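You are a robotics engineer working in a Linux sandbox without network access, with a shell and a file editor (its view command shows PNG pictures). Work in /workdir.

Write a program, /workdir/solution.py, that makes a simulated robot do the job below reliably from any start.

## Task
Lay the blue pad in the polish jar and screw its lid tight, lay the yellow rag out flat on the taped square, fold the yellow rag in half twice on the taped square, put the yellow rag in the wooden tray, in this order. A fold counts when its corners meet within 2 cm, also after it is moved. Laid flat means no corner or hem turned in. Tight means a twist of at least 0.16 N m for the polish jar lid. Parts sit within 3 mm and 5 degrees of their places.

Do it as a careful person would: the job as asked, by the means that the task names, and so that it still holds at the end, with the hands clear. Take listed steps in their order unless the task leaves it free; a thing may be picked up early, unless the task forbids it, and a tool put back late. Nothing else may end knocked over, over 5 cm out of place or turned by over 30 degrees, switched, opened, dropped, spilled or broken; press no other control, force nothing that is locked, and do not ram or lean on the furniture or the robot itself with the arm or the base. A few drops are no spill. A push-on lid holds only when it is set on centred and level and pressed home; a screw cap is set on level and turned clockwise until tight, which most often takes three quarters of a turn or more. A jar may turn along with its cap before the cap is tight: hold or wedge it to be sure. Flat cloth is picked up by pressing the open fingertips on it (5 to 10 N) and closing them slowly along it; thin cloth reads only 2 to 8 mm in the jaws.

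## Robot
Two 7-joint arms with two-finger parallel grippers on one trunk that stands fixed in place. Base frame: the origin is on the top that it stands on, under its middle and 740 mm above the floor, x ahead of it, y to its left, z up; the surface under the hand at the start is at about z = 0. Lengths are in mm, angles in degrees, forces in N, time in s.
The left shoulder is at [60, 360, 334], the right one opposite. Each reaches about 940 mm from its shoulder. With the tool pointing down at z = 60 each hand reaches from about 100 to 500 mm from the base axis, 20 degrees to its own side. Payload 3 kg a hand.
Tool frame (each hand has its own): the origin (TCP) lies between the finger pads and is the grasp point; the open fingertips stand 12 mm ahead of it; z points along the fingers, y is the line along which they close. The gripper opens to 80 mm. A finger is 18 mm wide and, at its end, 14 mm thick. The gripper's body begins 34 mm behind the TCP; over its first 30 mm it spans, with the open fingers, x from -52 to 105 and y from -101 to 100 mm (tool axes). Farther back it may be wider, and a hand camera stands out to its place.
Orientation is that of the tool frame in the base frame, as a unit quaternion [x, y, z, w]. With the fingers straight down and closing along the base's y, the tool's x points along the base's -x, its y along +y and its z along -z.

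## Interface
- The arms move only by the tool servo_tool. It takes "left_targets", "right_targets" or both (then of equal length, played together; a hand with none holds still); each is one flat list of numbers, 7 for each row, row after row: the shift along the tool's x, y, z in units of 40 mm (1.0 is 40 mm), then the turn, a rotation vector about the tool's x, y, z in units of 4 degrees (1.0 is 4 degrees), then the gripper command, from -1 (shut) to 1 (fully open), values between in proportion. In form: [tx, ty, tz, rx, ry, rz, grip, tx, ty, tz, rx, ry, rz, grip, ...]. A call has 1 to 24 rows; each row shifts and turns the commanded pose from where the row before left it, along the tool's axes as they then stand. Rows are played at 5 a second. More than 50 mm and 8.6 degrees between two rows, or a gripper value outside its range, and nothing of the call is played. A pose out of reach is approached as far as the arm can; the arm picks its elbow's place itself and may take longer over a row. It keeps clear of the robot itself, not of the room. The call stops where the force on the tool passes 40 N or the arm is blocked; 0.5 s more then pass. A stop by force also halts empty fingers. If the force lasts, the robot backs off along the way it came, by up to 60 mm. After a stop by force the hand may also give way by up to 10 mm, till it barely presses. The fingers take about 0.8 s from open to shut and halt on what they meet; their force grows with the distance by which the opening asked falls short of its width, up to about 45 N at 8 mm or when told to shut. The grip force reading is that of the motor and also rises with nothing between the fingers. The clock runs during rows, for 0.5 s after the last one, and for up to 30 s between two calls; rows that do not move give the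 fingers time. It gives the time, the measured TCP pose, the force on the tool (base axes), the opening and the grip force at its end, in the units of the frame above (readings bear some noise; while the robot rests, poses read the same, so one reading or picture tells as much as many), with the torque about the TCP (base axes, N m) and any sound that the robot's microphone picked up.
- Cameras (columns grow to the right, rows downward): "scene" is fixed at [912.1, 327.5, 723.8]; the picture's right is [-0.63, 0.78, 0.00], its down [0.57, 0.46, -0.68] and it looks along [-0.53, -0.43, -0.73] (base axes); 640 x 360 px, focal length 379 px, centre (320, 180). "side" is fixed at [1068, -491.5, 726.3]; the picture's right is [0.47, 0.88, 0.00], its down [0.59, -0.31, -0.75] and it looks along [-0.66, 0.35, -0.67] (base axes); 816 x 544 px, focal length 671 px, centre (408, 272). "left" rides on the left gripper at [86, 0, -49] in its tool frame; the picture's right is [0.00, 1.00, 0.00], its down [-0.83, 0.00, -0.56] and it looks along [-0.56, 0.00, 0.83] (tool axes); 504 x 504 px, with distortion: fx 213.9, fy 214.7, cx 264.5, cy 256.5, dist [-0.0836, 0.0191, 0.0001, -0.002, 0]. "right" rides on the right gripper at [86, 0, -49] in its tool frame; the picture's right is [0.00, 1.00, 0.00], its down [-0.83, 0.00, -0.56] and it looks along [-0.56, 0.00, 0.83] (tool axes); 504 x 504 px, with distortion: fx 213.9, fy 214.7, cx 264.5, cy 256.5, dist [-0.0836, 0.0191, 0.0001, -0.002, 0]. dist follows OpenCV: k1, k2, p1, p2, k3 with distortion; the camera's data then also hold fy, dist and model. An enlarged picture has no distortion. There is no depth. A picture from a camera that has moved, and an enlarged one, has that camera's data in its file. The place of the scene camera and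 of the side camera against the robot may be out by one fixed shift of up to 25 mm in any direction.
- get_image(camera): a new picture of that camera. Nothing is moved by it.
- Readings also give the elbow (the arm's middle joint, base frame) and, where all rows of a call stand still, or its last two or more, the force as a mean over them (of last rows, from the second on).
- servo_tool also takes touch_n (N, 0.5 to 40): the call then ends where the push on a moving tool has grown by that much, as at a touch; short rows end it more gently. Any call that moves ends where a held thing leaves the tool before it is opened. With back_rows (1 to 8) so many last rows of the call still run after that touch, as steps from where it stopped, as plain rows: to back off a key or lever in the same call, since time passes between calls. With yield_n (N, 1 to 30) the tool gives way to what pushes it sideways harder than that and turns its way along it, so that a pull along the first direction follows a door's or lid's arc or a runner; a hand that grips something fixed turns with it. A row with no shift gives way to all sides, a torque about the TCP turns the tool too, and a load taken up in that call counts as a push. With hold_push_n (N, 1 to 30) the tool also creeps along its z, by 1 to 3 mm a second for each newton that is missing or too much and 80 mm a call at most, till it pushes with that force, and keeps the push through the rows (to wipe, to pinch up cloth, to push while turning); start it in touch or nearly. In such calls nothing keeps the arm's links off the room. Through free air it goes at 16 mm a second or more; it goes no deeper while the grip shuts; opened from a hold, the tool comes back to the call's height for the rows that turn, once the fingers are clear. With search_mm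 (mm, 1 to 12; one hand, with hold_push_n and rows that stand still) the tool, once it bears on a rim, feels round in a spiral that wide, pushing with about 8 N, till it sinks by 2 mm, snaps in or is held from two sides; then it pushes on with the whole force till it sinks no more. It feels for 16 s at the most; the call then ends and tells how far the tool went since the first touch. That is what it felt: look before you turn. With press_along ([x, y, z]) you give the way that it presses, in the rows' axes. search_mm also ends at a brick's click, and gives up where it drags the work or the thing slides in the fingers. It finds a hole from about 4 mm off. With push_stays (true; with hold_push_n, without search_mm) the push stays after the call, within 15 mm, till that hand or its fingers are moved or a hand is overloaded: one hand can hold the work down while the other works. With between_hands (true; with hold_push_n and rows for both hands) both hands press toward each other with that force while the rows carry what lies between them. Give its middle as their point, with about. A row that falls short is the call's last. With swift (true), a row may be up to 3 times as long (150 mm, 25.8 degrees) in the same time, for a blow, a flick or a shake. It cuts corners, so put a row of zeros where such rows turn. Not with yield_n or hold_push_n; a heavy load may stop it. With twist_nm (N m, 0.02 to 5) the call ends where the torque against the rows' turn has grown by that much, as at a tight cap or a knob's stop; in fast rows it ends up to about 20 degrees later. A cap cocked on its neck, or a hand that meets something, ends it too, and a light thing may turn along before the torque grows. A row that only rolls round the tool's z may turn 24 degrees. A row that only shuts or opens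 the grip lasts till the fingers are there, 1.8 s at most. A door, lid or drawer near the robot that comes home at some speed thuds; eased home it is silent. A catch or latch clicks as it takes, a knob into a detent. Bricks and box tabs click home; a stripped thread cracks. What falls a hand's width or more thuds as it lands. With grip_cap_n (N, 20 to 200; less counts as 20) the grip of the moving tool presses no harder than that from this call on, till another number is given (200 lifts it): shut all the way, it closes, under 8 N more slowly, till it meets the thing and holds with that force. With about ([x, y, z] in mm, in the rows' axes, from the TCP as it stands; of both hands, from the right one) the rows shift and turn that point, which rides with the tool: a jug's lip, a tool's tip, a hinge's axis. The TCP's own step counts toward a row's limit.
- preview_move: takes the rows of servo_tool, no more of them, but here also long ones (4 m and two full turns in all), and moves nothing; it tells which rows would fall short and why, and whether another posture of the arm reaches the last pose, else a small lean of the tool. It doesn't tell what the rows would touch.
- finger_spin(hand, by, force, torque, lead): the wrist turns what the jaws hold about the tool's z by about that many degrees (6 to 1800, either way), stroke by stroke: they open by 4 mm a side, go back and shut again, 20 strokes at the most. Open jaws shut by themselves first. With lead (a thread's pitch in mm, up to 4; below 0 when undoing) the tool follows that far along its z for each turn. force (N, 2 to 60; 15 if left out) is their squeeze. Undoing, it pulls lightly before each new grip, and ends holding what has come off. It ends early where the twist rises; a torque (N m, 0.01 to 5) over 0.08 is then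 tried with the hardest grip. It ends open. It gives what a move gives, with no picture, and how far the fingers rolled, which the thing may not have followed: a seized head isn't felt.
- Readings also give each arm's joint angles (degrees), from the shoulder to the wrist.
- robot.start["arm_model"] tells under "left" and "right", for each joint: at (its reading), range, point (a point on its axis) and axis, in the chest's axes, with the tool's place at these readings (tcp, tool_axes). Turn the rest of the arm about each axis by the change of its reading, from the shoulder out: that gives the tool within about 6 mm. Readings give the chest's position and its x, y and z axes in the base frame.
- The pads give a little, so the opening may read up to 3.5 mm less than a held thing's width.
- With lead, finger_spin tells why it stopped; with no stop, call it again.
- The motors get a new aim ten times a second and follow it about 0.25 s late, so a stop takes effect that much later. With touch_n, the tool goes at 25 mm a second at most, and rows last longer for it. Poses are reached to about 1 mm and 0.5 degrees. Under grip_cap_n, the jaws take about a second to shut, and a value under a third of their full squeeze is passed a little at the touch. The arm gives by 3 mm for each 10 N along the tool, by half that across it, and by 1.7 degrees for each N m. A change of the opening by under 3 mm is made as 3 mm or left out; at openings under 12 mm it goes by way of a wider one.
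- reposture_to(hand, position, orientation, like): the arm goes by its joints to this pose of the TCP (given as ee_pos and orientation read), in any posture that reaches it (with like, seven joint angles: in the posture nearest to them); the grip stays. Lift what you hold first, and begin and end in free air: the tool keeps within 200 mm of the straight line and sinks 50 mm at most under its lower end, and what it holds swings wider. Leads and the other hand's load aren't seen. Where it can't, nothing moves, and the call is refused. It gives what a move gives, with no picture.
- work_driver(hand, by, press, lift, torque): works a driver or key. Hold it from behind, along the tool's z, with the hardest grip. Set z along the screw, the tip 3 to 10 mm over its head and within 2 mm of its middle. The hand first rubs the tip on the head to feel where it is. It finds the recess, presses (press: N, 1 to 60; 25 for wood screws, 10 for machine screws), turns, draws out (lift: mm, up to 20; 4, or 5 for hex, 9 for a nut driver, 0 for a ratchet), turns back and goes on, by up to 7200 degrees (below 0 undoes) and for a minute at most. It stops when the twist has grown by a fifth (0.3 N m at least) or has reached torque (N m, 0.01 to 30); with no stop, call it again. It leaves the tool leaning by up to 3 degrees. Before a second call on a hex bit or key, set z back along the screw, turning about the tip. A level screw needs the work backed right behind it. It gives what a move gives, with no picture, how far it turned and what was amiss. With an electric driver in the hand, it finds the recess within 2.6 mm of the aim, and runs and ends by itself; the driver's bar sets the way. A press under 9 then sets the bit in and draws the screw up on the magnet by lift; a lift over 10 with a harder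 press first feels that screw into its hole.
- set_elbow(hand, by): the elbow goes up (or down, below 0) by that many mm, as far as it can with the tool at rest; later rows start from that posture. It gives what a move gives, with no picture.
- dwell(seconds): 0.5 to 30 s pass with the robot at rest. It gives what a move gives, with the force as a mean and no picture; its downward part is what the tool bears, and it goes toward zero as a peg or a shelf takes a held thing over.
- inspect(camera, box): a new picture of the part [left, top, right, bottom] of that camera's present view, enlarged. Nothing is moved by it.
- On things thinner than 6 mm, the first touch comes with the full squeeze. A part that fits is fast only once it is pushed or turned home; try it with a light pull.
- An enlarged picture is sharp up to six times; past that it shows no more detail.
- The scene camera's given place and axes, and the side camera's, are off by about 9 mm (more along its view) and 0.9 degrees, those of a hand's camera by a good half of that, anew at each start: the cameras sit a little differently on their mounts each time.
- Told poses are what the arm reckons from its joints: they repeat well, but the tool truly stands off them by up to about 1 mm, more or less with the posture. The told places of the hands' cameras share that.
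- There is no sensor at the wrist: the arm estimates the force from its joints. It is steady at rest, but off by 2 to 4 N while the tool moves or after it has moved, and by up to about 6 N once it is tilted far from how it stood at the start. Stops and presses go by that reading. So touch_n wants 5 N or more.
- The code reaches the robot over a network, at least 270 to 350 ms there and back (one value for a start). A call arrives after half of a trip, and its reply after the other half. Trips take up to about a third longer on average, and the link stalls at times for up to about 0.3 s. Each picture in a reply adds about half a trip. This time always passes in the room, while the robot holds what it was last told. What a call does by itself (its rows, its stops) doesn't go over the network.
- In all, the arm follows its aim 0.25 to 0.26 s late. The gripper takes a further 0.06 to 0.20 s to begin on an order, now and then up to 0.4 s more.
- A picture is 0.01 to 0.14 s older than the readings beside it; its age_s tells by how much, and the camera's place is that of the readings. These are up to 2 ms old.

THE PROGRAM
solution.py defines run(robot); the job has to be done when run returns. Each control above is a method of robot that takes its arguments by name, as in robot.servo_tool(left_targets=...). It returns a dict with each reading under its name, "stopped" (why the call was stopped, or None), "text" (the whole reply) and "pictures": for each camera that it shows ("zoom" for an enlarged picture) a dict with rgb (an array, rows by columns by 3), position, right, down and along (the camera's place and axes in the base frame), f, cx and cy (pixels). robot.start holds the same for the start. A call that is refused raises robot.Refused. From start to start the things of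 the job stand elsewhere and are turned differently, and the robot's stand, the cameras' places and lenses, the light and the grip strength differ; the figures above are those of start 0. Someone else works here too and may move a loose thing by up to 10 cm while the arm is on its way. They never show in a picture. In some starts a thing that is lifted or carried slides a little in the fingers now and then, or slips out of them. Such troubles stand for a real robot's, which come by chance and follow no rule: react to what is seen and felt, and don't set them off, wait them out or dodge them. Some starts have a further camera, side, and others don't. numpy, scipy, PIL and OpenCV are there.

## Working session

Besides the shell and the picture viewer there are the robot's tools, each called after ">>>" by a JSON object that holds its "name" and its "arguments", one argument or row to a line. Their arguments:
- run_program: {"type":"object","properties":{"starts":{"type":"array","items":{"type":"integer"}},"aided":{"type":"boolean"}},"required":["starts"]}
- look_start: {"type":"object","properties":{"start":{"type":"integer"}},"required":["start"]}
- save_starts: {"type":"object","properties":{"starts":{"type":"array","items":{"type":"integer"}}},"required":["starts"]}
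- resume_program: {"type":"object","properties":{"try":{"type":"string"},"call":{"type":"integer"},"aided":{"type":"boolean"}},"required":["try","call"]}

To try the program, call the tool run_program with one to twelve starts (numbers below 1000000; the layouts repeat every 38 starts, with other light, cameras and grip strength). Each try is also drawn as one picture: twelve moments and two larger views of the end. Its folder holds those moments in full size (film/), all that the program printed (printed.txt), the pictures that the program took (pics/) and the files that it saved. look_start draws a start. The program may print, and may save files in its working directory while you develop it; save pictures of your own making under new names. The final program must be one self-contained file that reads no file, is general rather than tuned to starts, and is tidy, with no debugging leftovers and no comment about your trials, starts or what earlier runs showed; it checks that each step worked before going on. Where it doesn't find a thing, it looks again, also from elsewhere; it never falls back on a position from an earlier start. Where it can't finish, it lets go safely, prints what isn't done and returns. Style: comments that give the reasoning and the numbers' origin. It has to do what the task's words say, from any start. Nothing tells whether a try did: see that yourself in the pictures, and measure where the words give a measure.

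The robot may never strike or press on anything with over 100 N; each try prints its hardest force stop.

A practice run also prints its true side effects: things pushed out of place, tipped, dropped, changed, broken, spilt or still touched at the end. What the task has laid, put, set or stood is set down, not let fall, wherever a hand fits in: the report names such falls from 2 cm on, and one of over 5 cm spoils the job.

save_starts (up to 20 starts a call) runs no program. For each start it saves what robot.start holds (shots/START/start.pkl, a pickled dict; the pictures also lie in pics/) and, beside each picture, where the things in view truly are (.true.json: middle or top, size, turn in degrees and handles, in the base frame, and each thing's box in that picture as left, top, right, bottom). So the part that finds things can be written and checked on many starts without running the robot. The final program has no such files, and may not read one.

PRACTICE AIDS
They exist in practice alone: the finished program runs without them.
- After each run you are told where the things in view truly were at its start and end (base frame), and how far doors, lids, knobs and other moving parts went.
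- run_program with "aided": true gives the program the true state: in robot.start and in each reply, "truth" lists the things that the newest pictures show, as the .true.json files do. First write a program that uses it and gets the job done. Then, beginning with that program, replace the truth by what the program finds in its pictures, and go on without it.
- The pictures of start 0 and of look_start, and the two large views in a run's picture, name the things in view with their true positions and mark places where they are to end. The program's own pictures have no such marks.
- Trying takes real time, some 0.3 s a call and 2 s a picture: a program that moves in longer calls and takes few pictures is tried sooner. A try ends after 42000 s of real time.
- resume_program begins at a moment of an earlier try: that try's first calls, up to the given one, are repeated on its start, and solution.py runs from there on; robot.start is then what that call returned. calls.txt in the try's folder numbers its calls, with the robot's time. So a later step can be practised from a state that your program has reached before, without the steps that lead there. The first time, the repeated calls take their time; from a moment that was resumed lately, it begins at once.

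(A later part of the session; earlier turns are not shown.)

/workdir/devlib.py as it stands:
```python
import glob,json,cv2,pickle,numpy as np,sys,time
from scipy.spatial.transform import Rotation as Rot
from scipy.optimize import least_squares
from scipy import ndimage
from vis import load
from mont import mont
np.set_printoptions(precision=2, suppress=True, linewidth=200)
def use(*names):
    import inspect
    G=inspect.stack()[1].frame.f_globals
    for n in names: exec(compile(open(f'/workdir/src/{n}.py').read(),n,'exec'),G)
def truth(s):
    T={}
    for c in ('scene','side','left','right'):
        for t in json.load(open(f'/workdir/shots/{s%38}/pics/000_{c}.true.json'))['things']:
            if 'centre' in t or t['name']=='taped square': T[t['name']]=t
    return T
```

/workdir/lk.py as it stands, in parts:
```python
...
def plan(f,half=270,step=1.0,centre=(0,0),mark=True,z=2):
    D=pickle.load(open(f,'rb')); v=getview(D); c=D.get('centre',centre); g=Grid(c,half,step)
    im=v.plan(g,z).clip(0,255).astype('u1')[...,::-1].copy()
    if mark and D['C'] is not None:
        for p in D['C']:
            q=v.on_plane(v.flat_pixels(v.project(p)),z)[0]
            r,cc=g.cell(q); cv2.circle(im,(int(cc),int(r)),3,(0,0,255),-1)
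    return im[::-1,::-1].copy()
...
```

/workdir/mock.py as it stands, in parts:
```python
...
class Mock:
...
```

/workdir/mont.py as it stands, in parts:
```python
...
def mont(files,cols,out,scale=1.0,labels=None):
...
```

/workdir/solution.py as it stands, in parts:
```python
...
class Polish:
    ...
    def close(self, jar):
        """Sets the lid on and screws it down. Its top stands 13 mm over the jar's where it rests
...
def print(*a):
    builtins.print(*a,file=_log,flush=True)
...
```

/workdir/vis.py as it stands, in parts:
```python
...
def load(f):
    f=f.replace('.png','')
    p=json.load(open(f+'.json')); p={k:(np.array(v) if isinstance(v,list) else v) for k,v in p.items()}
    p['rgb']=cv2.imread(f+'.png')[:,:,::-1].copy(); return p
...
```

```bash
cd /workdir && cat > /tmp/t_close.py <<'EOF'
import os,sys,types,numpy as np
sys.path.insert(0,'/workdir'); import mock
os.makedirs('/tmp/mock_start0',exist_ok=True); os.chdir('/tmp/mock_start0'); open('log.txt','w')
G={}; exec(compile(open('/workdir/solution.py').read(),'solution.py','exec'),G); m=mock.Mock(0)
g=G['Rig'](m); e=G['Eyes'](g); p=G['Polish'](g,e); N=types.SimpleNamespace
jar=N(top=np.array([0,320,64.]),tilt=0,views=[],kind=G['JAR'])
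p.carry=lambda k,j:j; p.holds=lambda k:True; p.take=lambda t:True
for h in (2.5,5,12):
    p.examine=lambda k,t:N(top=np.array([0,320,64+h]),tilt=1,views=[],kind=k)
    print(h,p.close(jar))
print(open('log.txt').read()[:1500])
EOF
python /tmp/t_close.py
```

```text
2.5 True
5 False
12 False
  set on 10.5 t12 [-0.0,320.0,74.5] F[0,0,0] M0.00 w80.0 g1 
  stroke t18 [-0.0,320.0,74.5] F[0,0,0] M0.00 w80.0 g1 
  stroke t29 [-0.0,320.0,74.5] F[0,0,0] M0.00 w3.0 g1 
  LID height 2.5 tilt 1.0
  pressed t40 [-0.0,320.0,81.5] F[0,0,0] M0.00 w24.0 g1 
  tightened t46 [-0.0,320.0,81.5] F[0,0,0] M0.00 w24.0 g1 jar[-12,329,38] y161 t0
  LID height 2.5 tilt 1.0
  set on 10.5 t51 [-0.0,320.0,74.5] F[0,0,0] M0.00 w66.0 g1 
  stroke t56 [-0.0,320.0,74.5] F[0,0,0] M0.00 w66.0 g1 
  stroke t68 [-0.0,320.0,74.5] F[0,0,0] M0.00 w3.0 g1 
  LID height 5.0 tilt 1.0
  pressed t78 [-0.0,320.0,84.0] F[0,0,0] M0.00 w24.0 g1 
  tightened t84 [-0.0,320.0,84.0] F[0,0,0] M0.00 w24.0 g1 jar[-12,329,38] y161 t0
  LID height 5.0 tilt 1.0
  stroke t97 [-0.0,320.0,69.0] F[0,0,0] M0.00 w3.0 g1 
  stroke t109 [-0.0,320.0,69.0] F[0,0,0] M0.00 w3.0 g1 
  LID height 5.0 tilt 1.0
  pressed t120 [-0.0,320.0,84.0] F[0,0,0] M0.00 w24.0 g1 
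  tightened t125 [-0.0,320.0,84.0] F[0,0,0] M0.00 w24.0 g1 jar[-12,329,38] y161 t0
  LID height 5.0 tilt 1.0
  stroke t138 [-0.0,320.1,69.0] F[0,0,0] M0.00 w3.0 g1 
  stroke t150 [-0.0,320.1,69.0] F[0,0,0] M0.00 w3.0 g1 
  LID height 5.0 tilt 1.0
  pressed t161 [-0.0,320.0,84.0] F[0,0,0] M0.00 w24.0 g1 
  tightened t167 [-0.0,320.0,84.0] F[0,0,0] M0.00 w24.0 g1 jar[-12,329,38] y161 t0
  LID height 5.0 tilt 1.0
  set on 10.5 t180 [-0.0,320.0,74.5] F[0,0,0] M0.00 w72.0 g1 
  stroke t186 [-0.0,320.0,74.5] F[0,0,0] M0.00 w72.0 g1 
  stroke t197 [-0.0,320.0,74.5] F[0,0,0] M0.00
```

>>> {"name": "run_program", "arguments": {
  "starts": [121,122,124,127,128,129,130,131,132,133,134,135],
  "aided": true
}}

```text
start 121: the program ran to its end; ended at 462 s after 208 calls; force stops 0; side effects: none; picture: runs/049_start121/film.png
truly, at the start (base frame, mm): polish jar middle [433.0, 179.0, 38.0], turned 180.0 degrees; blue polish pad middle [513.0, 178.0, 20.0], turned 180.0 degrees; polish jar lid middle [633.0, 178.0, 18.0], turned -163.0 degrees; yellow rag middle [472.0, -135.0, 19.0], its own corners [[579.0, -167.0, 1.0], [546.0, -86.0, 1.0], [496.0, -42.0, 24.0], [334.0, -226.0, 2.0]], 29% lying open; taped square top [480.0, -140.0, 0.0], turned 90.0 degrees; wooden tray top [570.0, -493.0, 6.0], turned 87.0 degrees; polish board middle [513.0, 178.0, 6.0], turned 180.0 degrees; wooden tray middle [570.0, -493.0, 20.0], turned 87.0 degrees
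truly, at the end (base frame, mm): polish jar middle [433.0, 180.0, 38.0], turned 140.0 degrees; blue polish pad middle [433.0, 180.0, 53.0], turned 42.0 degrees; polish jar lid middle [433.0, 180.0, 60.0], turned 127.0 degrees; yellow rag middle [563.0, -508.0, 10.0], its own corners [[485.0, -419.0, 7.0], [495.0, -416.0, 9.0], [490.0, -412.0, 15.0], [491.0, -412.0, 16.0]], 27% lying open; taped square top [480.0, -140.0, 0.0], turned 90.0 degrees; wooden tray top [569.0, -496.0, 6.0], turned 87.0 degrees; polish board middle [513.0, 178.0, 6.0], turned 180.0 degrees; wooden tray middle [569.0, -496.0, 20.0], turned 87.0 degrees

start 122: the program ran to its end; ended at 436 s after 190 calls; force stops 0; side effects: none; picture: runs/049_start122/film.png
truly, at the start (base frame, mm): polish jar middle [427.0, 191.0, 38.0], turned 173.0 degrees; blue polish pad middle [506.0, 181.0, 20.0], turned 173.0 degrees; polish jar lid middle [618.0, 124.0, 14.0], turned 142.0 degrees; yellow rag middle [472.0, -135.0, 19.0], its own corners [[579.0, -167.0, 1.0], [546.0, -86.0, 1.0], [496.0, -42.0, 24.0], [334.0, -226.0, 2.0]], 29% lying open; taped square top [480.0, -140.0, 0.0], turned 90.0 degrees; wooden tray top [561.0, -490.0, 6.0], turned 86.0 degrees; polish board middle [506.0, 181.0, 6.0], turned 173.0 degrees; wooden tray middle [561.0, -490.0, 20.0], turned 86.0 degrees
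truly, at the end (base frame, mm): polish jar middle [428.0, 192.0, 38.0], turned 127.0 degrees; blue polish pad middle [430.0, 191.0, 53.0], turned 3.0 degrees; polish jar lid middle [428.0, 192.0, 60.0], turned 113.0 degrees; yellow rag middle [553.0, -503.0, 10.0], its own corners [[477.0, -412.0, 7.0], [486.0, -411.0, 8.0], [482.0, -405.0, 9.0], [484.0, -406.0, 11.0]], 26% lying open; taped square top [480.0, -140.0, 0.0], turned 90.0 degrees; wooden tray top [561.0, -493.0, 6.0], turned 86.0 degrees; polish board middle [507.0, 181.0, 6.0], turned 173.0 degrees; wooden tray middle [561.0, -493.0, 20.0], turned 86.0 degrees

start 124: the program ran to its end; ended at 346 s after 165 calls; force stops 0; side effects: none; picture: runs/049_start124/film.png
truly, at the start (base frame, mm): polish jar middle [503.0, 168.0, 38.0], turned -175.0 degrees; blue polish pad middle [583.0, 175.0, 20.0], turned -175.0 degrees; polish jar lid middle [662.0, 182.0, 19.0], turned -175.0 degrees; yellow rag middle [472.0, -135.0, 19.0], its own corners [[579.0, -167.0, 1.0], [546.0, -86.0, 1.0], [496.0, -42.0, 24.0], [334.0, -226.0, 2.0]], 29% lying open; taped square top [480.0, -140.0, 0.0], turned 90.0 degrees; wooden tray top [567.0, -492.0, 6.0], turned 91.0 degrees; polish board middle [583.0, 175.0, 6.0], turned -175.0 degrees; wooden tray middle [567.0, -492.0, 20.0], turned 91.0 degrees
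truly, at the end (base frame, mm): polish jar middle [506.0, 168.0, 38.0], turned 141.0 degrees; blue polish pad middle [506.0, 168.0, 53.0], turned 11.0 degrees; polish jar lid middle [506.0, 168.0, 60.0], turned 110.0 degrees; yellow rag middle [567.0, -506.0, 10.0], its own corners [[487.0, -421.0, 7.0], [498.0, -415.0, 8.0], [492.0, -410.0, 8.0], [491.0, -413.0, 11.0]], 27% lying open; taped square top [480.0, -140.0, 0.0], turned 90.0 degrees; wooden tray top [567.0, -495.0, 6.0], turned 91.0 degrees; wooden tray middle [567.0, -495.0, 20.0], turned 91.0 degrees; polish board middle [584.0, 175.0, 6.0], turned -175.0 degrees

start 127: the program ran to its end; ended at 458 s after 208 calls; force stops 0; side effects: none; picture: runs/049_start127/film.png
truly, at the start (base frame, mm): polish jar middle [629.0, 94.0, 33.0], turned 82.0 degrees; blue polish pad middle [534.0, 183.0, 20.0], turned 163.0 degrees; polish jar lid middle [662.0, 181.0, 14.0], turned -101.0 degrees; yellow rag middle [472.0, -135.0, 19.0], its own corners [[579.0, -167.0, 1.0], [546.0, -86.0, 1.0], [496.0, -42.0, 24.0], [334.0, -226.0, 2.0]], 29% lying open; taped square top [480.0, -140.0, 0.0], turned 90.0 degrees; wooden tray top [498.0, -505.0, 6.0], turned 80.0 degrees; polish board middle [534.0, 183.0, 6.0], turned 163.0 degrees; wooden tray middle [498.0, -505.0, 20.0], turned 80.0 degrees
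truly, at the end (base frame, mm): polish jar middle [597.0, 154.0, 38.0], turned 39.0 degrees; blue polish pad middle [598.0, 155.0, 53.0], turned 35.0 degrees; polish jar lid middle [597.0, 154.0, 60.0], turned 177.0 degrees; yellow rag middle [494.0, -518.0, 10.0], its own corners [[430.0, -413.0, 14.0], [431.0, -415.0, 17.0], [426.0, -423.0, 7.0], [433.0, -416.0, 7.0]], 27% lying open; taped square top [480.0, -140.0, 0.0], turned 90.0 degrees; wooden tray top [498.0, -508.0, 6.0], turned 80.0 degrees; polish board middle [535.0, 183.0, 6.0], turned 163.0 degrees; wooden tray middle [498.0, -508.0, 20.0], turned 80.0 degrees

start 128: the program ran to its end; ended at 418 s after 201 calls; force stops 0; side effects: none; picture: runs/049_start128/film.png
truly, at the start (base frame, mm): polish jar middle [446.0, 176.0, 38.0], turned 172.0 degrees; blue polish pad middle [526.0, 166.0, 20.0], turned 172.0 degrees; polish jar lid middle [610.0, 171.0, 19.0], turned 82.0 degrees; yellow rag middle [472.0, -135.0, 19.0], its own corners [[579.0, -167.0, 1.0], [546.0, -86.0, 1.0], [496.0, -42.0, 24.0], [334.0, -226.0, 2.0]], 29% lying open; taped square top [480.0, -140.0, 0.0], turned 90.0 degrees; wooden tray top [477.0, -493.0, 6.0], turned 93.0 degrees; polish board middle [526.0, 166.0, 6.0], turned 172.0 degrees; wooden tray middle [477.0, -493.0, 20.0], turned 93.0 degrees
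truly, at the end (base frame, mm): polish jar middle [448.0, 177.0, 38.0], turned 126.0 degrees; blue polish pad middle [449.0, 176.0, 53.0], turned 8.0 degrees; polish jar lid middle [448.0, 177.0, 60.0], turned -22.0 degrees; yellow rag middle [479.0, -515.0, 10.0], its own corners [[390.0, -432.0, 13.0], [397.0, -439.0, 7.0], [395.0, -432.0, 8.0], [392.0, -428.0, 10.0]], 27% lying open; taped square top [480.0, -140.0, 0.0], turned 90.0 degrees; wooden tray top [477.0, -494.0, 6.0], turned 93.0 degrees; wooden tray middle [477.0, -494.0, 20.0], turned 93.0 degrees; polish board middle [527.0, 166.0, 6.0], turned 172.0 degrees

start 129: the program ran to its end; ended at 408 s after 181 calls; force stops 0; side effects: none; picture: runs/049_start129/film.png
truly, at the start (base frame, mm): polish jar middle [438.0, 193.0, 38.0], turned 178.0 degrees; blue polish pad middle [518.0, 190.0, 20.0], turned 178.0 degrees; polish jar lid middle [641.0, 180.0, 16.0], turned 121.0 degrees; yellow rag middle [472.0, -135.0, 19.0], its own corners [[579.0, -167.0, 1.0], [546.0, -86.0, 1.0], [496.0, -42.0, 24.0], [334.0, -226.0, 2.0]], 29% lying open; taped square top [480.0, -140.0, 0.0], turned 90.0 degrees; wooden tray top [556.0, -505.0, 6.0], turned 103.0 degrees; wooden tray middle [556.0, -505.0, 20.0], turned 103.0 degrees; polish board middle [518.0, 190.0, 6.0], turned 178.0 degrees
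truly, at the end (base frame, mm): polish jar middle [440.0, 192.0, 38.0], turned 134.0 degrees; blue polish pad middle [442.0, 192.0, 53.0], turned 7.0 degrees; polish jar lid middle [440.0, 192.0, 60.0], turned 52.0 degrees; yellow rag middle [561.0, -523.0, 10.0], its own corners [[457.0, -458.0, 13.0], [465.0, -465.0, 7.0], [462.0, -457.0, 8.0], [460.0, -456.0, 9.0]], 26% lying open; taped square top [480.0, -140.0, 0.0], turned 90.0 degrees; wooden tray top [556.0, -505.0, 6.0], turned 103.0 degrees; polish board middle [519.0, 190.0, 6.0], turned 178.0 degrees; wooden tray middle [556.0, -505.0, 20.0], turned 103.0 degrees

start 130: the program ran to its end; ended at 503 s after 222 calls; force stops 0; side effects: none; picture: runs/049_start130/film.png
truly, at the start (base frame, mm): polish jar middle [477.0, 158.0, 38.0], turned 176.0 degrees; blue polish pad middle [635.0, 120.0, 20.0], turned 175.0 degrees; polish jar lid middle [662.0, 192.0, 15.0], turned -144.0 degrees; yellow rag middle [472.0, -135.0, 19.0], its own corners [[579.0, -167.0, 1.0], [546.0, -86.0, 1.0], [496.0, -42.0, 24.0], [334.0, -226.0, 2.0]], 29% lying open; taped square top [480.0, -140.0, 0.0], turned 90.0 degrees; wooden tray top [498.0, -504.0, 6.0], turned 96.0 degrees; polish board middle [557.0, 153.0, 6.0], turned 176.0 degrees; wooden tray middle [498.0, -504.0, 20.0], turned 96.0 degrees
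truly, at the end (base frame, mm): polish jar middle [480.0, 164.0, 38.0], turned 123.0 degrees; blue polish pad middle [478.0, 166.0, 53.0], turned 130.0 degrees; polish jar lid middle [480.0, 164.0, 60.0], turned 88.0 degrees; yellow rag middle [498.0, -525.0, 10.0], its own corners [[407.0, -449.0, 8.0], [408.0, -444.0, 9.0], [405.0, -446.0, 12.0], [406.0, -454.0, 7.0]], 26% lying open; taped square top [480.0, -140.0, 0.0], turned 90.0 degrees; wooden tray top [498.0, -505.0, 6.0], turned 96.0 degrees; wooden tray middle [498.0, -505.0, 20.0], turned 96.0 degrees; polish board middle [557.0, 154.0, 6.0], turned 176.0 degrees

start 131: the program ran to its end; ended at 456 s after 195 calls; force stops 0; side effects: none; picture: runs/049_start131/film.png
truly, at the start (base frame, mm): polish jar middle [470.0, 143.0, 38.0], turned -164.0 degrees; blue polish pad middle [547.0, 165.0, 20.0], turned -164.0 degrees; polish jar lid middle [624.0, 187.0, 19.0], turned -164.0 degrees; yellow rag middle [472.0, -135.0, 19.0], its own corners [[579.0, -167.0, 1.0], [546.0, -86.0, 1.0], [496.0, -42.0, 24.0], [334.0, -226.0, 2.0]], 29% lying open; taped square top [480.0, -140.0, 0.0], turned 90.0 degrees; wooden tray top [581.0, -489.0, 6.0], turned 90.0 degrees; polish board middle [547.0, 165.0, 6.0], turned -164.0 degrees; wooden tray middle [581.0, -489.0, 20.0], turned 90.0 degrees
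truly, at the end (base frame, mm): polish jar middle [472.0, 142.0, 38.0], turned 152.0 degrees; blue polish pad middle [475.0, 142.0, 53.0], turned 15.0 degrees; polish jar lid middle [472.0, 142.0, 60.0], turned 74.0 degrees; yellow rag middle [575.0, -500.0, 10.0], its own corners [[499.0, -407.0, 16.0], [499.0, -407.0, 18.0], [497.0, -414.0, 9.0], [502.0, -407.0, 9.0]], 25% lying open; taped square top [480.0, -140.0, 0.0], turned 90.0 degrees; wooden tray top [581.0, -490.0, 6.0], turned 90.0 degrees; wooden tray middle [581.0, -490.0, 20.0], turned 90.0 degrees; polish board middle [548.0, 165.0, 6.0], turned -164.0 degrees

start 132: the program ran to its end; ended at 833 s after 304 calls; force stops 1, the hardest at 40 N; side effects: none; picture: runs/049_start132/film.png
truly, at the start (base frame, mm): polish jar middle [482.0, 151.0, 38.0], turned 178.0 degrees; blue polish pad middle [562.0, 148.0, 20.0], turned 178.0 degrees; polish jar lid middle [651.0, 192.0, 17.0], turned 150.0 degrees; yellow rag middle [472.0, -135.0, 19.0], its own corners [[579.0, -167.0, 1.0], [546.0, -86.0, 1.0], [496.0, -42.0, 24.0], [334.0, -226.0, 2.0]], 29% lying open; taped square top [480.0, -140.0, 0.0], turned 90.0 degrees; wooden tray top [570.0, -506.0, 6.0], turned 91.0 degrees; polish board middle [562.0, 148.0, 6.0], turned 178.0 degrees; wooden tray middle [570.0, -506.0, 20.0], turned 91.0 degrees
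truly, at the end (base frame, mm): polish jar middle [483.0, 148.0, 38.0], turned 125.0 degrees; blue polish pad middle [484.0, 149.0, 53.0], turned 5.0 degrees; polish jar lid middle [483.0, 148.0, 60.0], turned -43.0 degrees; yellow rag middle [480.0, -121.0, 4.0], its own corners [[399.0, -212.0, 11.0], [410.0, -212.0, 2.0], [402.0, -209.0, 2.0], [395.0, -208.0, 9.0]], 26% lying open; taped square top [480.0, -140.0, 0.0], turned 90.0 degrees; wooden tray top [570.0, -506.0, 6.0], turned 91.0 degrees; polish board middle [563.0, 148.0, 6.0], turned 178.0 degrees

start 133: the program ran to its end; ended at 438 s after 192 calls; force stops 0; side effects: none; picture: runs/049_start133/film.png
truly, at the start (base frame, mm): polish jar middle [482.0, 174.0, 38.0], turned 176.0 degrees; blue polish pad middle [562.0, 169.0, 20.0], turned 176.0 degrees; polish jar lid middle [662.0, 123.0, 15.0], turned -66.0 degrees; yellow rag middle [472.0, -135.0, 19.0], its own corners [[579.0, -167.0, 1.0], [546.0, -86.0, 1.0], [496.0, -42.0, 24.0], [334.0, -226.0, 2.0]], 29% lying open; taped square top [480.0, -140.0, 0.0], turned 90.0 degrees; wooden tray top [505.0, -503.0, 6.0], turned 90.0 degrees; polish board middle [562.0, 169.0, 6.0], turned 176.0 degrees; wooden tray middle [505.0, -503.0, 20.0], turned 90.0 degrees
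truly, at the end (base frame, mm): polish jar middle [481.0, 177.0, 38.0], turned 131.0 degrees; blue polish pad middle [479.0, 177.0, 53.0], turned 7.0 degrees; polish jar lid middle [481.0, 177.0, 60.0], turned -75.0 degrees; yellow rag middle [503.0, -514.0, 10.0], its own corners [[422.0, -428.0, 8.0], [432.0, -425.0, 9.0], [424.0, -420.0, 13.0], [426.0, -422.0, 14.0]], 25% lying open; taped square top [480.0, -140.0, 0.0], turned 90.0 degrees; wooden tray top [505.0, -505.0, 6.0], turned 90.0 degrees; wooden tray middle [505.0, -505.0, 20.0], turned 90.0 degrees; polish board middle [562.0, 169.0, 6.0], turned 176.0 degrees

start 134: the program ran to its end; ended at 461 s after 194 calls; force stops 0; side effects: none; picture: runs/049_start134/film.png
truly, at the start (base frame, mm): polish jar middle [425.0, 186.0, 38.0], turned 171.0 degrees; blue polish pad middle [504.0, 174.0, 20.0], turned 171.0 degrees; polish jar lid middle [625.0, 175.0, 16.0], turned -86.0 degrees; yellow rag middle [472.0, -135.0, 19.0], its own corners [[579.0, -167.0, 1.0], [546.0, -86.0, 1.0], [496.0, -42.0, 24.0], [334.0, -226.0, 2.0]], 29% lying open; taped square top [480.0, -140.0, 0.0], turned 90.0 degrees; wooden tray top [559.0, -497.0, 6.0], turned 87.0 degrees; polish board middle [504.0, 174.0, 6.0], turned 171.0 degrees; wooden tray middle [559.0, -497.0, 20.0], turned 87.0 degrees
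truly, at the end (base frame, mm): polish jar middle [425.0, 187.0, 38.0], turned 128.0 degrees; blue polish pad middle [426.0, 187.0, 53.0], turned 5.0 degrees; polish jar lid middle [425.0, 187.0, 60.0], turned -161.0 degrees; yellow rag middle [552.0, -506.0, 10.0], its own corners [[478.0, -410.0, 13.0], [482.0, -409.0, 15.0], [474.0, -417.0, 9.0], [479.0, -412.0, 9.0]], 26% lying open; taped square top [480.0, -140.0, 0.0], turned 90.0 degrees; wooden tray top [559.0, -497.0, 6.0], turned 87.0 degrees; polish board middle [505.0, 174.0, 6.0], turned 171.0 degrees; wooden tray middle [559.0, -497.0, 20.0], turned 87.0 degrees

start 135: the program ran to its end; ended at 623 s after 247 calls; force stops 0; side effects: none; picture: runs/049_start135/film.png
truly, at the start (base frame, mm): polish jar middle [443.0, 187.0, 38.0], turned 170.0 degrees; blue polish pad middle [522.0, 172.0, 20.0], turned 170.0 degrees; polish jar lid middle [641.0, 181.0, 15.0], turned -36.0 degrees; yellow rag middle [472.0, -135.0, 19.0], its own corners [[579.0, -167.0, 1.0], [546.0, -86.0, 1.0], [496.0, -42.0, 24.0], [334.0, -226.0, 2.0]], 29% lying open; taped square top [480.0, -140.0, 0.0], turned 90.0 degrees; wooden tray top [536.0, -491.0, 6.0], turned 87.0 degrees; polish board middle [522.0, 172.0, 6.0], turned 170.0 degrees; wooden tray middle [536.0, -491.0, 20.0], turned 87.0 degrees
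truly, at the end (base frame, mm): polish jar middle [443.0, 186.0, 38.0], turned 124.0 degrees; blue polish pad middle [445.0, 186.0, 53.0], turned 10.0 degrees; polish jar lid middle [443.0, 186.0, 60.0], turned -140.0 degrees; yellow rag middle [539.0, -502.0, 10.0], its own corners [[471.0, -402.0, 20.0], [471.0, -399.0, 13.0], [476.0, -403.0, 11.0], [472.0, -407.0, 7.0]], 26% lying open; taped square top [480.0, -140.0, 0.0], turned 90.0 degrees; wooden tray top [536.0, -492.0, 6.0], turned 87.0 degrees; polish board middle [522.0, 172.0, 6.0], turned 170.0 degrees; wooden tray middle [536.0, -492.0, 20.0], turned 87.0 degrees
```

```bash
cd /workdir && python sp.py 049 | cut -c1-330; grep -h "set on\|searched\|LID h\|cling\|not blue" runs/049_start*/log.txt | cut -c1-100 | head -90
```

```text
121 x295>F.95/s13/z32 R351*!arm>F.98/s6/z2 L325>F1.00/s5/z1 fold1:52>H10/s4 fold2>Q19/s4 ?>Q12/s3
122 x296>F.96/s7/z28 R360>F1.00/s6/z2 L314>F1.00/s6/z3 fold1:52>H10/s6 fold2>Q13/s3 ?>Q10/s4
124 x295>F.98/s6/z6 fold1:52>H10/s5 fold2>Q18/s2 ?>Q12/s3
127 x295>F.96/s15/z16 R366>F1.00/s7/z1 R311>F1.00/s3/z1 fold1:52>H4/s3 fold2>Q16/s3 ?>Q13/s3
128 x303>F.97/s7/z15 R371>F.99/s5/z9 fold1:52>H6/s3 fold2>Q20/s3 ?>Q12/s3
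129 x297>F.94/s10/z31 R368>F1.00/s5/z4 fold1:52*>H9/s3 fold2>Q25/s3 ?>Q12/s5
130 x298>F.98/s5/z9 R-***>F.97/s5/z3 L366>F1.00/s2/z1 fold1:52>H5/s4 fold2>Q16/s3 ?>Q10/s5
131 x294>F.91/s38/z28 L335*>F.94/s27/z8 L330>F.99/s5/z7 fold1:52>H4/s3 fold2>Q15/s3 ?>Q11/s3
132 x298>F.98/s6/z8 R367>F.99/s5/z2 L325>F1.00/s7/z3 L345*!F>F1.00/s4/z3 L325>F.99/s6/z2 L373>F1.00/s5/z1 L320*>F1.00/s5/z8 L374>F.99/s5/z6 L318>F1.00/s6/z6 L377>F1.00/s4/z4 fold1:52**>H6/s5 fold2>Q17/s3
133 x296>F.97/s6/z30 R352>F.99/s7/z2 L310>F.99/s7/z1 fold1:52>H10/s6 fold2>Q17/s3 ?>Q10/s2
134 x296>F.93/s9/z29 R347>F.98/s6/z6 R330>F1.00/s4/z1 fold1:52>H3/s4 fold2>Q15/s5 ?>Q12/s3
135 x306>F.95/s13/z15 R347>F.99/s6/z1 fold1:52>H7/s2 fold2>C34 shake>C45 x362*>F1.00/s5/z4 L321>F1.00/s3/z9 fold1:52>H2/s4 fold2>Q17/s3 ?>Q13/s3
   not blue [1.0, 1.0, 0.0, 0.0]
  cling 0.00
  set on 10.8 t120 [-47.4,319.2,74.4] F[0,-1,0] M0.22 w52.7 g39 
  LID height 3.2 tilt 0.7
  LID height 3.1 tilt 0.9
  cling 0.00
  set on 10.3 t110 [-53.1,331.2,73.5] F[1,0,2] M0.45 w52.4 g29 
  LID height 2.5 tilt 2.0
  LID height 2.4 tilt 2.7
  cling 0.00
  set on 10.2 t106 [22.7,309.7,75.4] F[2,-1,1] M0.24 w52.5 g37 
  LID height 2.5 tilt 2.0
  LID height 2.5 tilt 1.9
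  cling 0.00
  set on 10.3 t129 [114.8,296.7,73.7] F[1,1,1] M-0.11 w52.6 g32 
  LID height 3.2 tilt 0.7
  LID height 3.2 tilt 0.6
  cling 0.00
  set on 10.6 t139 [-33.1,316.9,76.0] F[0,0,-1] M0.20 w52.4 g27 
  LID height 3.0 tilt 0.8
  LID height 3.0 tilt 0.4
  cling 0.00
  set on 10.2 t107 [-41.8,333.3,74.7] F[0,1,1] M0.09 w52.2 g44 
  LID height 2.1 tilt 2.4
  LID height 1.7 tilt 1.9
  cling 0.00
  set on 14.6 t132 [-3.4,296.9,76.9] F[-2,1,15] M0.05 w52.2 g43 
  searched t149 [-4.2,305.5,71.3] F[-4,1,11] M0.19 w52.2 g44 
  LID height 3.9 tilt 1.1
  LID height 3.3 tilt 1.5
  cling 0.00
  set on 11.1 t107 [-9.3,282.7,74.4] F[1,0,0] M0.01 w52.2 g35 
  LID height 3.2 tilt 0.5
  LID height 3.1 tilt 1.0
  cling 0.00
  set on 14.4 t119 [1.2,288.0,78.2] F[-3,0,10] M0.15 w52.2 g34 
  searched t137 [1.2,288.5,72.8] F[1,-2,0] M0.14 w52.2 g35 
  LID height 3.7 tilt 1.1
  LID height 3.7 tilt 2.2
  cling 0.00
  set on 14.6 t110 [2.7,314.2,78.1] F[-1,1,8] M0.15 w52.6 g41 
  searched t113 [1.9,314.6,72.2] F[-1,2,1] M0.15 w52.6 g41 
  LID height 2.8 tilt 3.3
  LID height 2.9 tilt 2.2
  cling 0.00
  set on 10.3 t117 [-55.6,325.3,72.7] F[0,-1,0] M-0.08 w52.7 g32 
  LID height 3.2 tilt 1.4
  LID height 3.1 tilt 0.1
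  cling 0.00
  set on 10.8 t108 [-37.0,325.9,75.0] F[0,1,-1] M0.11 w52.9 g26 
  LID height 1.8 tilt 1.6
  LID height 1.3 tilt 2.4
```

```bash
cd /workdir && for r in 042 049; do for f in runs/${r}_start*; do echo -n "${f#runs/} "; grep -h "STEP fold_second" -B1 -A12 $f/log.txt | grep -E "SEEN| G " | head -3 | sed -e 's/SEEN t[0-9]* //' -e 's/ A[0-9.]* | / /' | tr '\n' '|' ; echo; done; done | cut -c1-250
```

```text
042_start100 
042_start101   G w3.6 5.2|[173,188,169,190] s2 Q u[11,0,-4,-1] v[-4,0,-1,-1] max 15 z[1,3,4,6] top 18|[191,176,189,172] s3 Q u[4,0,-3,1] v[-2,0,0,0] max 8 z[7,8,10,14] top 22|
042_start102   G w6.0 5.4|[171,187,168,189] s2 Q u[8,0,-4,-3] v[-2,0,-1,0] max 14 z[1,1,3,11] top 17|[188,174,189,174] s3 Q u[6,0,-2,1] v[-2,0,-2,-1] max 11 z[7,7,9,17] top 22|
042_start103   G w4.0 5.0|[172,188,171,188] s3 Q u[12,0,-5,-1] v[-4,0,2,-1] max 21 z[3,2,1,20] top 20|[188,174,190,174] s2 Q u[4,0,-3,1] v[-3,0,1,0] max 17 z[9,9,10,26] top 26|
042_start104   G w2.5 4.3|[192,172,191,162] s6 Q u[8,0,-8,-2] v[-10,0,-10,-10] max 16 z[1,1,6,7] top 28|[172,196,168,194] s9 Q u[2,0,-4,-2] v[-6,0,-8,-3] max 9 z[7,9,12,13] top 32|
042_start105   G w6.2 5.7|[193,167,191,171] s2 Q u[8,0,-7,-4] v[-10,0,-8,-10] max 15 z[1,2,2,7] top 20|[170,194,169,194] s3 Q u[5,0,-6,-4] v[-9,0,-5,-4] max 11 z[7,8,9,13] top 24|
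042_start106   G w4.2 5.8|[171,187,172,187] s3 Q u[10,0,-4,0] v[-6,0,-2,-5] max 15 z[1,1,6,10] top 16|[188,176,190,172] s2 Q u[7,0,-1,-1] v[-5,0,-1,0] max 13 z[7,7,12,17] top 22|
042_start107   G w6.2 4.9|[192,169,191,170] s4 Q u[8,0,-4,0] v[-11,0,-11,-12] max 13 z[1,3,7,7] top 21|[168,189,169,195] s2 Q u[6,0,-5,-3] v[-8,0,-7,-4] max 12 z[7,9,13,14] top 25|
042_start108   G w5.5 5.5|[192,168,189,168] s3 Q u[13,0,-3,-1] v[-6,0,-3,-4] max 17 z[1,1,7,8] top 19|[169,194,171,195] s2 Q u[9,0,-2,-1] v[-4,0,-2,0] max 13 z[7,7,12,15] top 24|
042_start109 
042_start110 
042_start111   G w3.3 4.8|[170,190,170,188] s3 Q u[14,0,-7,-5] v[-6,0,3,0] max 23 z[3,1,10,10] top 19|[188,174,190,173] s2 Q u[6,0,-1,0] v[-4,0,1,-2] max 13 z[9,9,19,19] top 22|
049_start121 [370,168,370,168] s4 H far[5,-9] near[2,-5] top 14|  G w3.4 5.5|[192,169,191,171] s4 Q u[7,0,-10,-7] v[-14,0,-7,-11] max 19 z[1,3,6,8] top 23|
049_start122 [369,167,368,167] s6 H far[4,-10] near[2,-5] top 14|  G w6.1 5.6|[192,168,189,169] s3 Q u[7,0,-6,-5] v[-11,0,-7,-8] max 13 z[1,3,3,4] top 20|
049_start124 [369,169,370,167] s5 H far[8,-6] near[5,-6] top 13|  G w3.3 4.8|[193,166,189,172] s2 Q u[10,0,-6,0] v[-15,0,-10,-14] max 18 z[1,1,1,3] top 20|
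049_start127 [371,168,369,168] s3 H far[0,-3] near[1,-4] top 11|  G w3.4 5.2|[191,169,192,169] s3 Q u[11,0,-4,1] v[-8,0,-5,-10] max 16 z[1,1,6,9] top 19|
049_start128 [334,188,339,188] s3 H far[-6,3] near[-3,-2] top 12|  G w3.7 5.4|[172,187,169,191] s3 Q u[14,0,-6,-5] v[0,0,-1,-4] max 20 z[1,2,4,7] top 18|
049_start129 [335,185,337,187] s3 H far[-9,0] near[-3,-2] top 14|  G w5.6 4.4|[171,186,169,189] s3 Q u[18,0,-7,-4] v[-1,0,0,-3] max 25 z[1,1,2,6] top 19|
049_start130 [334,188,334,188] s4 H far[-1,-5] near[-2,-4] top 12|  G w5.2 5.0|[170,186,169,189] s3 Q u[7,0,-8,-6] v[-3,0,4,0] max 16 z[1,2,2,5] top 18|
049_start131 [371,166,371,168] s3 H far[1,-2] near[1,-4] top 12|  G w3.4 5.5|[193,168,190,169] s3 Q u[12,0,-2,0] v[-8,0,-4,-8] max 15 z[3,1,8,9] top 19|
049_start132 [335,190,337,188] s5 H far[-1,-2] near[0,-6] top 13|  G w3.4 4.8|[171,186,171,190] s3 Q u[8,0,-7,-3] v[-3,0,1,-3] max 17 z[2,2,9,11] top 17|
049_start133 [369,169,373,165] s6 H far[6,-8] near[2,-4] top 14|  G w3.2 4.9|[193,168,191,171] s3 Q u[8,0,-8,-4] v[-12,0,-9,-13] max 17 z[2,3,7,7] top 20|
049_start134 [370,167,370,168] s4 H far[0,-3] near[0,-1] top 12|  G w5.7 5.4|[193,167,188,170] s5 Q u[11,0,-4,-3] v[-9,0,-5,-4] max 15 z[3,1,5,8] top 19|
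049_start135 [336,186,336,187] s2 H far[-7,2] near[-3,-1] top 13|  G w5.9 12.3|[168,230,172,179] s7 C [[-73,-62],[-5,26],[-83,33],[-101,-56]] top 41 0.28|
```

```bash
cd /workdir && grep -E "SEEN|STEP|gaps|cut|grips|taut" runs/049_start132/log.txt | cut -c1-170; grep -E "SEEN|STEP|gaps|cut|grips|taut|pinch| G " runs/049_start135/log.txt | cut -c1-170 | sed -n 8,30p; grep -E "SAW|blue" runs/049_start121/log.txt
```

```text
    cut 137 stopped in row 3 (left hand): it sank and bears again, or is held from two sides; the commanded pose is now the measured one [-8,21,30,142,-23,22,94]
SEEN t211 [223,160,245,108] s53 A34.1 | C [[98,-27],[65,54],[15,98],[-147,-86]] top 62 0.29
  STEP open_up stalls 0 ext 149
  grips [4,93,-173] [-137,-77,52]
  taut 298 F4 w3.4 2.2 > 3.4 2.2
SEEN t269 [370,326,366,333] s6 A122.1 | F [367,327,372,334] z[1,1,8,1] mid[-11,1] top 11 0.98
  STEP open_up stalls 0 ext 198
  grips [-176,-157,47] [172,-152,136]
  taut 367 F4 w1.8 1.6 > 1.8 1.6
SEEN t310 [333,368,336,371] s5 A124.3 | F [335,374,333,373] z[1,2,2,2] mid[5,11] top 6 0.99
  STEP open_up stalls 0 ext 204
  grips [154,197,-127] [-160,175,-38]
  taut 325 F4 w1.8 1.9 > 1.8 1.8
SEEN t350 [378,330,369,335] s7 A124.8 | F [374,331,374,333] z[1,1,3,1] mid[15,-15] top 8 1.00
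  STEP open_up stalls 1 ext 211
  grips [197,130,-139] [-157,148,-48]
    cut 364 stopped in row 13 (right hand): the force on the tool passed its limit at 40 N (the readings are from after the stop); the commanded pose is now the m [24,56,
  taut 345 F5 w2.2 1.9 > 2.2 1.9
SEEN t414 [332,368,338,376] s4 A125.3 | F [335,371,336,377] z[1,1,3,2] mid[-7,23] top 7 1.00
  STEP open_up stalls 2 ext 220
  grips [141,210,-133] [-171,188,-40]
  taut 325 F5 w1.6 1.8 > 1.6 1.8
SEEN t457 [376,332,368,335] s6 A124.8 | F [377,331,374,337] z[1,1,2,1] mid[9,-10] top 7 0.99
  gaps [-7,-7,51,49,-10,-11,-3,-5] z [1,2,1,1]
  STEP open_up stalls 3 ext 197
  grips [188,143,-142] [-169,146,-43]
  taut 373 F4 w1.9 1.9 > 1.9 1.9
SEEN t507 [337,369,333,373] s5 A124.8 | F [335,375,334,376] z[1,1,1,1] mid[-1,7] top 9 1.00
  gaps [-8,-7,32,46,-5,-8,-3,-3] z [1,1,1,1]
  STEP open_up stalls 4 ext 201
  grips [147,191,-127] [-162,174,-46]
  taut 320 F2 w2.9 1.8 > 2.9 1.8
SEEN t578 [370,330,370,337] s5 A124.2 | F [374,330,378,336] z[1,1,8,1] mid[1,-2] top 12 1.00
  gaps [-6,-6,10,6,-6,-7,-6,-9] z [1,8,1,1]
  STEP open_up stalls 5 ext 199
  grips [189,136,-143] [-164,168,-51]
  taut 374 F5 w1.8 1.9 > 1.8 1.9
SEEN t628 [332,369,336,371] s5 A124.7 | F [332,375,333,379] z[1,1,1,6] mid[0,0] top 10 0.99
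  gaps [-5,-6,50,65,-3,-10,-6,-6] z [1,1,6,1]
  STEP open_up stalls 6 ext 188
  grips [157,179,-133] [-154,174,-47]
  taut 318 F3 w1.8 1.8 > 1.8 1.8
SEEN t676 [375,330,373,337] s6 A125.6 | F [377,331,376,336] z[6,1,1,1] mid[14,-7] top 8 1.00
  gaps [-7,-8,25,22,-9,-10,-1,-4] z [1,1,1,6]
  STEP open_up stalls 7 ext 205
  grips [193,147,-143] [-164,149,-42]
  taut 377 F5 w1.8 1.8 > 1.8 1.8
SEEN t724 [336,371,335,373] s4 A125.2 | F [333,375,334,376] z[1,4,1,1] mid[0,7] top 8 1.00
  gaps [-5,-6,-2,-2,-6,-9,-2,-1] z [4,1,1,1]
  STEP fold_first stalls 8 ext 199
SEEN t790 [335,190,337,188] s5 A63.9 | H far[-1,-2] near[0,-6] top 13
  STEP fold_second stalls 0 ext 168
SEEN t831 [171,186,171,190] s3 A32.6 | Q u[8,0,-7,-3] v[-3,0,1,-3] max 17 z[2,2,9,11] top 17
  grips [-174,-155,40] [164,-152,136]
   pinch z12.8 w2.0 w2.5
  taut 347 F3 w2.0 2.1 > 2.0 2.0
SEEN t279 [330,367,339,368] s6 A123.1 | F [334,367,333,372] z[1,1,1,1] mid[12,13] top 11 0.99
  gaps [-6,-6,-7,-7,-4,-5,-8,-4] z [1,1,1,1]
  STEP fold_first stalls 0 ext 197
   pinch z12.8 w2.9 w3.0
SEEN t330 [336,186,336,187] s2 A63.4 | H far[-7,2] near[-3,-1] top 13
  STEP fold_second stalls 0 ext 170
   pinch z12.8 w5.9
  G w5.9 12.3
SEEN t372 [168,230,172,179] s7 A34.6 | C [[-73,-62],[-5,26],[-83,33],[-101,-56]] top 41 0.28
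  STEP open_up stalls 0 ext 169
   pinch z13.0 w2.6
SEEN t405 [392,30,366,176] s34 A45.6 | C [[-27,-78],[66,-7],[2,-107],[-298,92]] top 29 0.38
  STEP open_up stalls 0 ext 302
  grips [-290,96,-2] [-1,-97,103]
   pinch z12.8 w1.8 w0.0
   pinch z12.1 w2.3
  taut 362 F4 w2.0 2.3 > 2.0 2.3
SEEN t457 [335,369,334,372] s5 A124.4 | F [336,375,334,376] z[3,1,4,4] mid[-3,-15] top 9 1.00
  STEP open_up stalls 0 ext 214
  grips [170,147,-140] [-144,177,-50]
SAW t30 jar [-47.2,318.6,63.9] t0 fit 0.62 err [-0.7,-0.5,0.4] t0
SAW t42 pad [34.3,318.7,28.7] t10 fit 0.05 err [-55.3,-3.0,0.8] t0
   not blue [1.0, 1.0, 0.0, 0.0]
SAW t57 pad [87.8,320.8,28.8] t1 fit 0.52 err [-0.5,-0.2,0.8] t0
SAW t90 jar [-47.4,318.8,63.6] t0 fit 0.68 err [-0.8,-0.3,0.1] t0
SAW t101 lid [155.2,317.4,24.2] t21 fit 0.46 err [-0.8,-0.3,-0.3] t24
SAW t155 lid [-46.2,318.1,66.8] t1 fit 0.53 err [-0.6,-0.1,-0.2] t0
SAW t178 lid [-47.1,320.1,66.7] t1 fit 0.51 err [-0.5,-0.1,-0.3] t0
```

```bash
cd /workdir && cat src/m35.py src/x.py bx.sh; cat lk.py | head -40; sed -n 140,182p runs/049_start129/calls.txt | cut -c1-110; grep -E "SEEN|STEP" runs/049_start129/log.txt | cut -c1-120
```

```text
def run(robot):
    g=Rig(robot); g.work_in(Frame(VAR['sq'],0)); g.opening={h:0 for h in HANDS}
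    size=VAR['size']; hang=size/2-21
    half=length((g.pos('left')-g.pos('right'))[:2])/2
    class J: pass
    j=J(); j.rig=g
    def show(tag):
        C,t=TC(j,True,'scene')
        if not t: C,t=TC(j,True,'left')
        if not hasattr(j,'order'):
            # 0 far right, 1 far left, 2 near left, 3 near right as given
            j.order=VAR['order']
        C=C[j.order]
        print(tag,describe(C,t),'at',lst(C.mean(0)),'w%.1f %.1f'%(g.width('left'),g.width('right')))
    def leg(x, z, roll=0, **options):
        lean, deeper = turn((0, 1, 0), roll), np.array([12, 0, 0] if roll else [0, 0, 12])
        return dict(left=(np.array([x, 30 + half, z]), lean @ down(-90)),
                    right=(np.array([x, 30 - half, z]) - deeper, lean @ down(90)), **options)
    def rehang(s):
        x=g.aim['left'][0][0]
        g.follow([leg(x-40,100,step=25),leg(-47-s,hang+50,step=25,rest=3)])
    def lay(s=0,z=32.5,roll=30,step=12,tail=0):
        g.follow([leg(-135-s, hang + 28, step=48), leg(-100-s, hang - 5, step=49), leg(-55-s, hang - 26, step=49),
                    leg(hang - 103-s, z+8, roll, step=25), leg(hang - 75, z, roll, step=step)])
    def release():
        g.follow([dict({hand: (None, None, 30) for hand in HANDS}, rest=1), leg(hang - 40, 62.5, 30, step=15), leg(hang - 40, 130, 30)])
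    try:
        print('half',half,lst(g.pos('left')),lst(g.pos('right'))); show('hang')
        experiment(**locals())
    except Exception: print(__import__('traceback').format_exc())
VAR.update(sq=(480,-140),size=334,order=[3,0,1,2])
def experiment(g,show,lay,rehang,release,hang,half,**k):
    def leg(x, z, roll=0, flat=False, **options):
        lean, deeper = turn((0, 1, 0), roll), np.array([12, 0, 0] if flat else [0, 0, 12])
        return dict(left=(np.array([x, 30 + half, z]), lean @ down(-90)),
                    right=(np.array([x, 30 - half, z]) - deeper, lean @ down(90)), **options)
    for pre in (45,60,75):
        x=g.aim['left'][0][0]
        ok=g.follow([leg(x-40,100,30,step=25),leg(-47,hang+50,pre,step=25,rest=3)]); show(' hang %d %s'%(pre,ok))
        print(lst(g.now['left_joint angles']),lst(g.now['right_joint angles']))
        if not ok: break
        g.follow([leg(-135, hang + 28,pre, step=48), leg(-100, hang - 5,pre, step=49), leg(-55, hang - 26,pre, step=49),
                    leg(hang - 103, 40.5, 30,True, step=25), leg(hang - 75, 32.5, 30,True, step=12)]); show('laid')
    release(); show('released')
cat  src/head.py src/const.py src/geo.py src/view.py src/tape.py src/rig.py src/eyes.py src/round.py src/polish.py src/ragsee.py src/rag.py src/dev.py src/dev2.py src/dev3.py src/main.py src/dev4.py src/m35.py src/x.py > solution.py
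import sys,glob,pickle,cv2,numpy as np
from devlib import *
use('head','const','geo','view','tape','ragsee')
def getview(D):
    v=View.__new__(View); v.__dict__.update(D['view']); v.rgb=v.rgb.astype(np.float32); return v
def plan(f,half=270,step=1.0,centre=(0,0),mark=True,z=2):
    D=pickle.load(open(f,'rb')); v=getview(D); c=D.get('centre',centre); g=Grid(c,half,step)
    im=v.plan(g,z).clip(0,255).astype('u1')[...,::-1].copy()
    if mark and D['C'] is not None:
        for p in D['C']:
            q=v.on_plane(v.flat_pixels(v.project(p)),z)[0]
            r,cc=g.cell(q); cv2.circle(im,(int(cc),int(r)),3,(0,0,255),-1)
    return im[::-1,::-1].copy()
if __name__=='__main__':
    run=sys.argv[1]; F=[];L=[]
    for a in sys.argv[4:]:
        s,idx=a.split(':'); fs=sorted(glob.glob(f'runs/{run}_start{s}/look*.pkl'))
        for i in (range(len(fs)) if idx=='' else map(int,idx.split(','))):
            F.append(plan(fs[i],*( (270,1.) if 'look.pkl' in fs[i] else (135,.5,(0,0),True,10)))); L.append(f'{s}:{i}')
    mont(F,int(sys.argv[2]),'/tmp/a.png',float(sys.argv[3]),L)
140 279.8 s servo_tool
141 281.0 s servo_tool
142 292.5 s servo_tool
143 294.9 s servo_tool
144 296.5 s servo_tool
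145 306.9 s servo_tool
146 308.5 s servo_tool
147 312.7 s servo_tool
148 316.5 s servo_tool
149 319.2 s servo_tool
150 322.7 s servo_tool
151 324.4 s reposture_to
152 324.8 s get_image
153 328.2 s servo_tool
154 330.1 s servo_tool
155 331.1 s servo_tool
156 332.5 s servo_tool
157 347.8 s servo_tool
158 350.2 s servo_tool
159 354.9 s servo_tool
160 357.1 s servo_tool
161 360.9 s servo_tool
162 365.9 s servo_tool
163 369.5 s servo_tool
164 372.9 s servo_tool
165 375.4 s reposture_to
166 375.7 s get_image
167 376.3 s inspect
168 379.4 s servo_tool
169 379.7 s get_image
170 383.3 s servo_tool
171 384.4 s servo_tool
172 388.9 s servo_tool
173 390.5 s servo_tool
174 391.7 s servo_tool
175 395.7 s servo_tool
176 400.0 s servo_tool
177 402.0 s servo_tool
178 405.1 s servo_tool
179 405.4 s get_image
180 406.3 s inspect
181 407.8 s servo_tool
SEEN t187 [226,161,234,103] s53 A33.7 | C [[99,-26],[66,55],[16,98],[-146,-86]] top 62 0.29
  STEP open_up stalls 0 ext 149
SEEN t228 [356,307,373,332] s10 A117.0 | F [343,321,376,333] z[1,1,31,5] mid[1,7] top 31 0.94
  STEP open_up stalls 0 ext 204
SEEN t267 [335,368,334,367] s5 A123.7 | F [336,375,330,373] z[1,1,4,1] mid[5,6] top 5 1.00
  STEP fold_first stalls 0 ext 191
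SEEN t324 [335,185,337,187] s3 A63.1 | H far[-9,0] near[-3,-2] top 14
  STEP fold_second stalls 0 ext 171
SEEN t375 [171,186,169,189] s3 A32.3 | Q u[18,0,-7,-4] v[-1,0,0,-3] max 25 z[1,1,2,6] top 19
  STEP put_away stalls 0 ext 116
SEEN t405 [192,175,189,172] s5 A33.6 | Q u[8,0,-1,0] v[1,0,-2,-5] max 12 z[7,8,9,13] top 22
```

```bash
cd /workdir && ls runs/049_start132/ | head -60; cat mont.py | head -20
```

```text
calls.txt
film
film.png
log.txt
look00_look.pkl
look01_look.pkl
look02_look.pkl
look03_look.pkl
look04_look.pkl
look05_look.pkl
look06_sideleft.pkl
look07_sideright.pkl
look08_look.pkl
look09_sideleft.pkl
look10_sideright.pkl
look11_look.pkl
look12_sideleft.pkl
look13_sideright.pkl
look14_look.pkl
look15_sideleft.pkl
look16_sideright.pkl
look17_look.pkl
look18_sideleft.pkl
look19_sideright.pkl
look20_look.pkl
look21_sideleft.pkl
look22_sideright.pkl
look23_look.pkl
look24_look.pkl
pics
printed.txt
solution.py
import sys,cv2,numpy as np
def mont(files,cols,out,scale=1.0,labels=None):
    ims=[cv2.imread(f) if isinstance(f,str) else f for f in files]
    ims=[cv2.resize(i,None,fx=scale,fy=scale,interpolation=cv2.INTER_AREA if scale<1 else cv2.INTER_CUBIC) for i in ims]
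    h=max(i.shape[0] for i in ims); w=max(i.shape[1] for i in ims)
    rows=(len(ims)+cols-1)//cols
    M=np.zeros((rows*h,cols*w,3),np.uint8)
    for k,i in enumerate(ims):
        r,c=divmod(k,cols); M[r*h:r*h+i.shape[0],c*w:c*w+i.shape[1]]=i
        t=labels[k] if labels else (files[k].split('/')[-1][:-4] if isinstance(files[k],str) else str(k))
        cv2.putText(M,t,(c*w+3,r*h+14),0,0.5,(0,0,0),3);cv2.putText(M,t,(c*w+3,r*h+14),0,0.5,(255,255,255),1)
    cv2.imwrite(out,M)
if __name__=='__main__':
    mont(sys.argv[4:],int(sys.argv[2]),sys.argv[1],float(sys.argv[3]))
```

```bash
cd /workdir && python - <<'EOF'
from lk import *
F=[];L=[]
for n in ('06_sideleft','09_sideleft','12_sideleft','22_sideright'):
    f=f'runs/049_start132/look{n}.pkl'
    D=pickle.load(open(f,'rb')); F.append(D['view']['rgb'][...,::-1].copy()); L.append(n)
for n in ('06_sideleft','09_sideleft','12_sideleft','22_sideright'):
    f=f'runs/049_start132/look{n}.pkl'
    F.append(plan(f,252,1.0)); L.append(n)
mont(F,4,'/tmp/a.png',.8,L)
EOF
```

```text
(no output)
```

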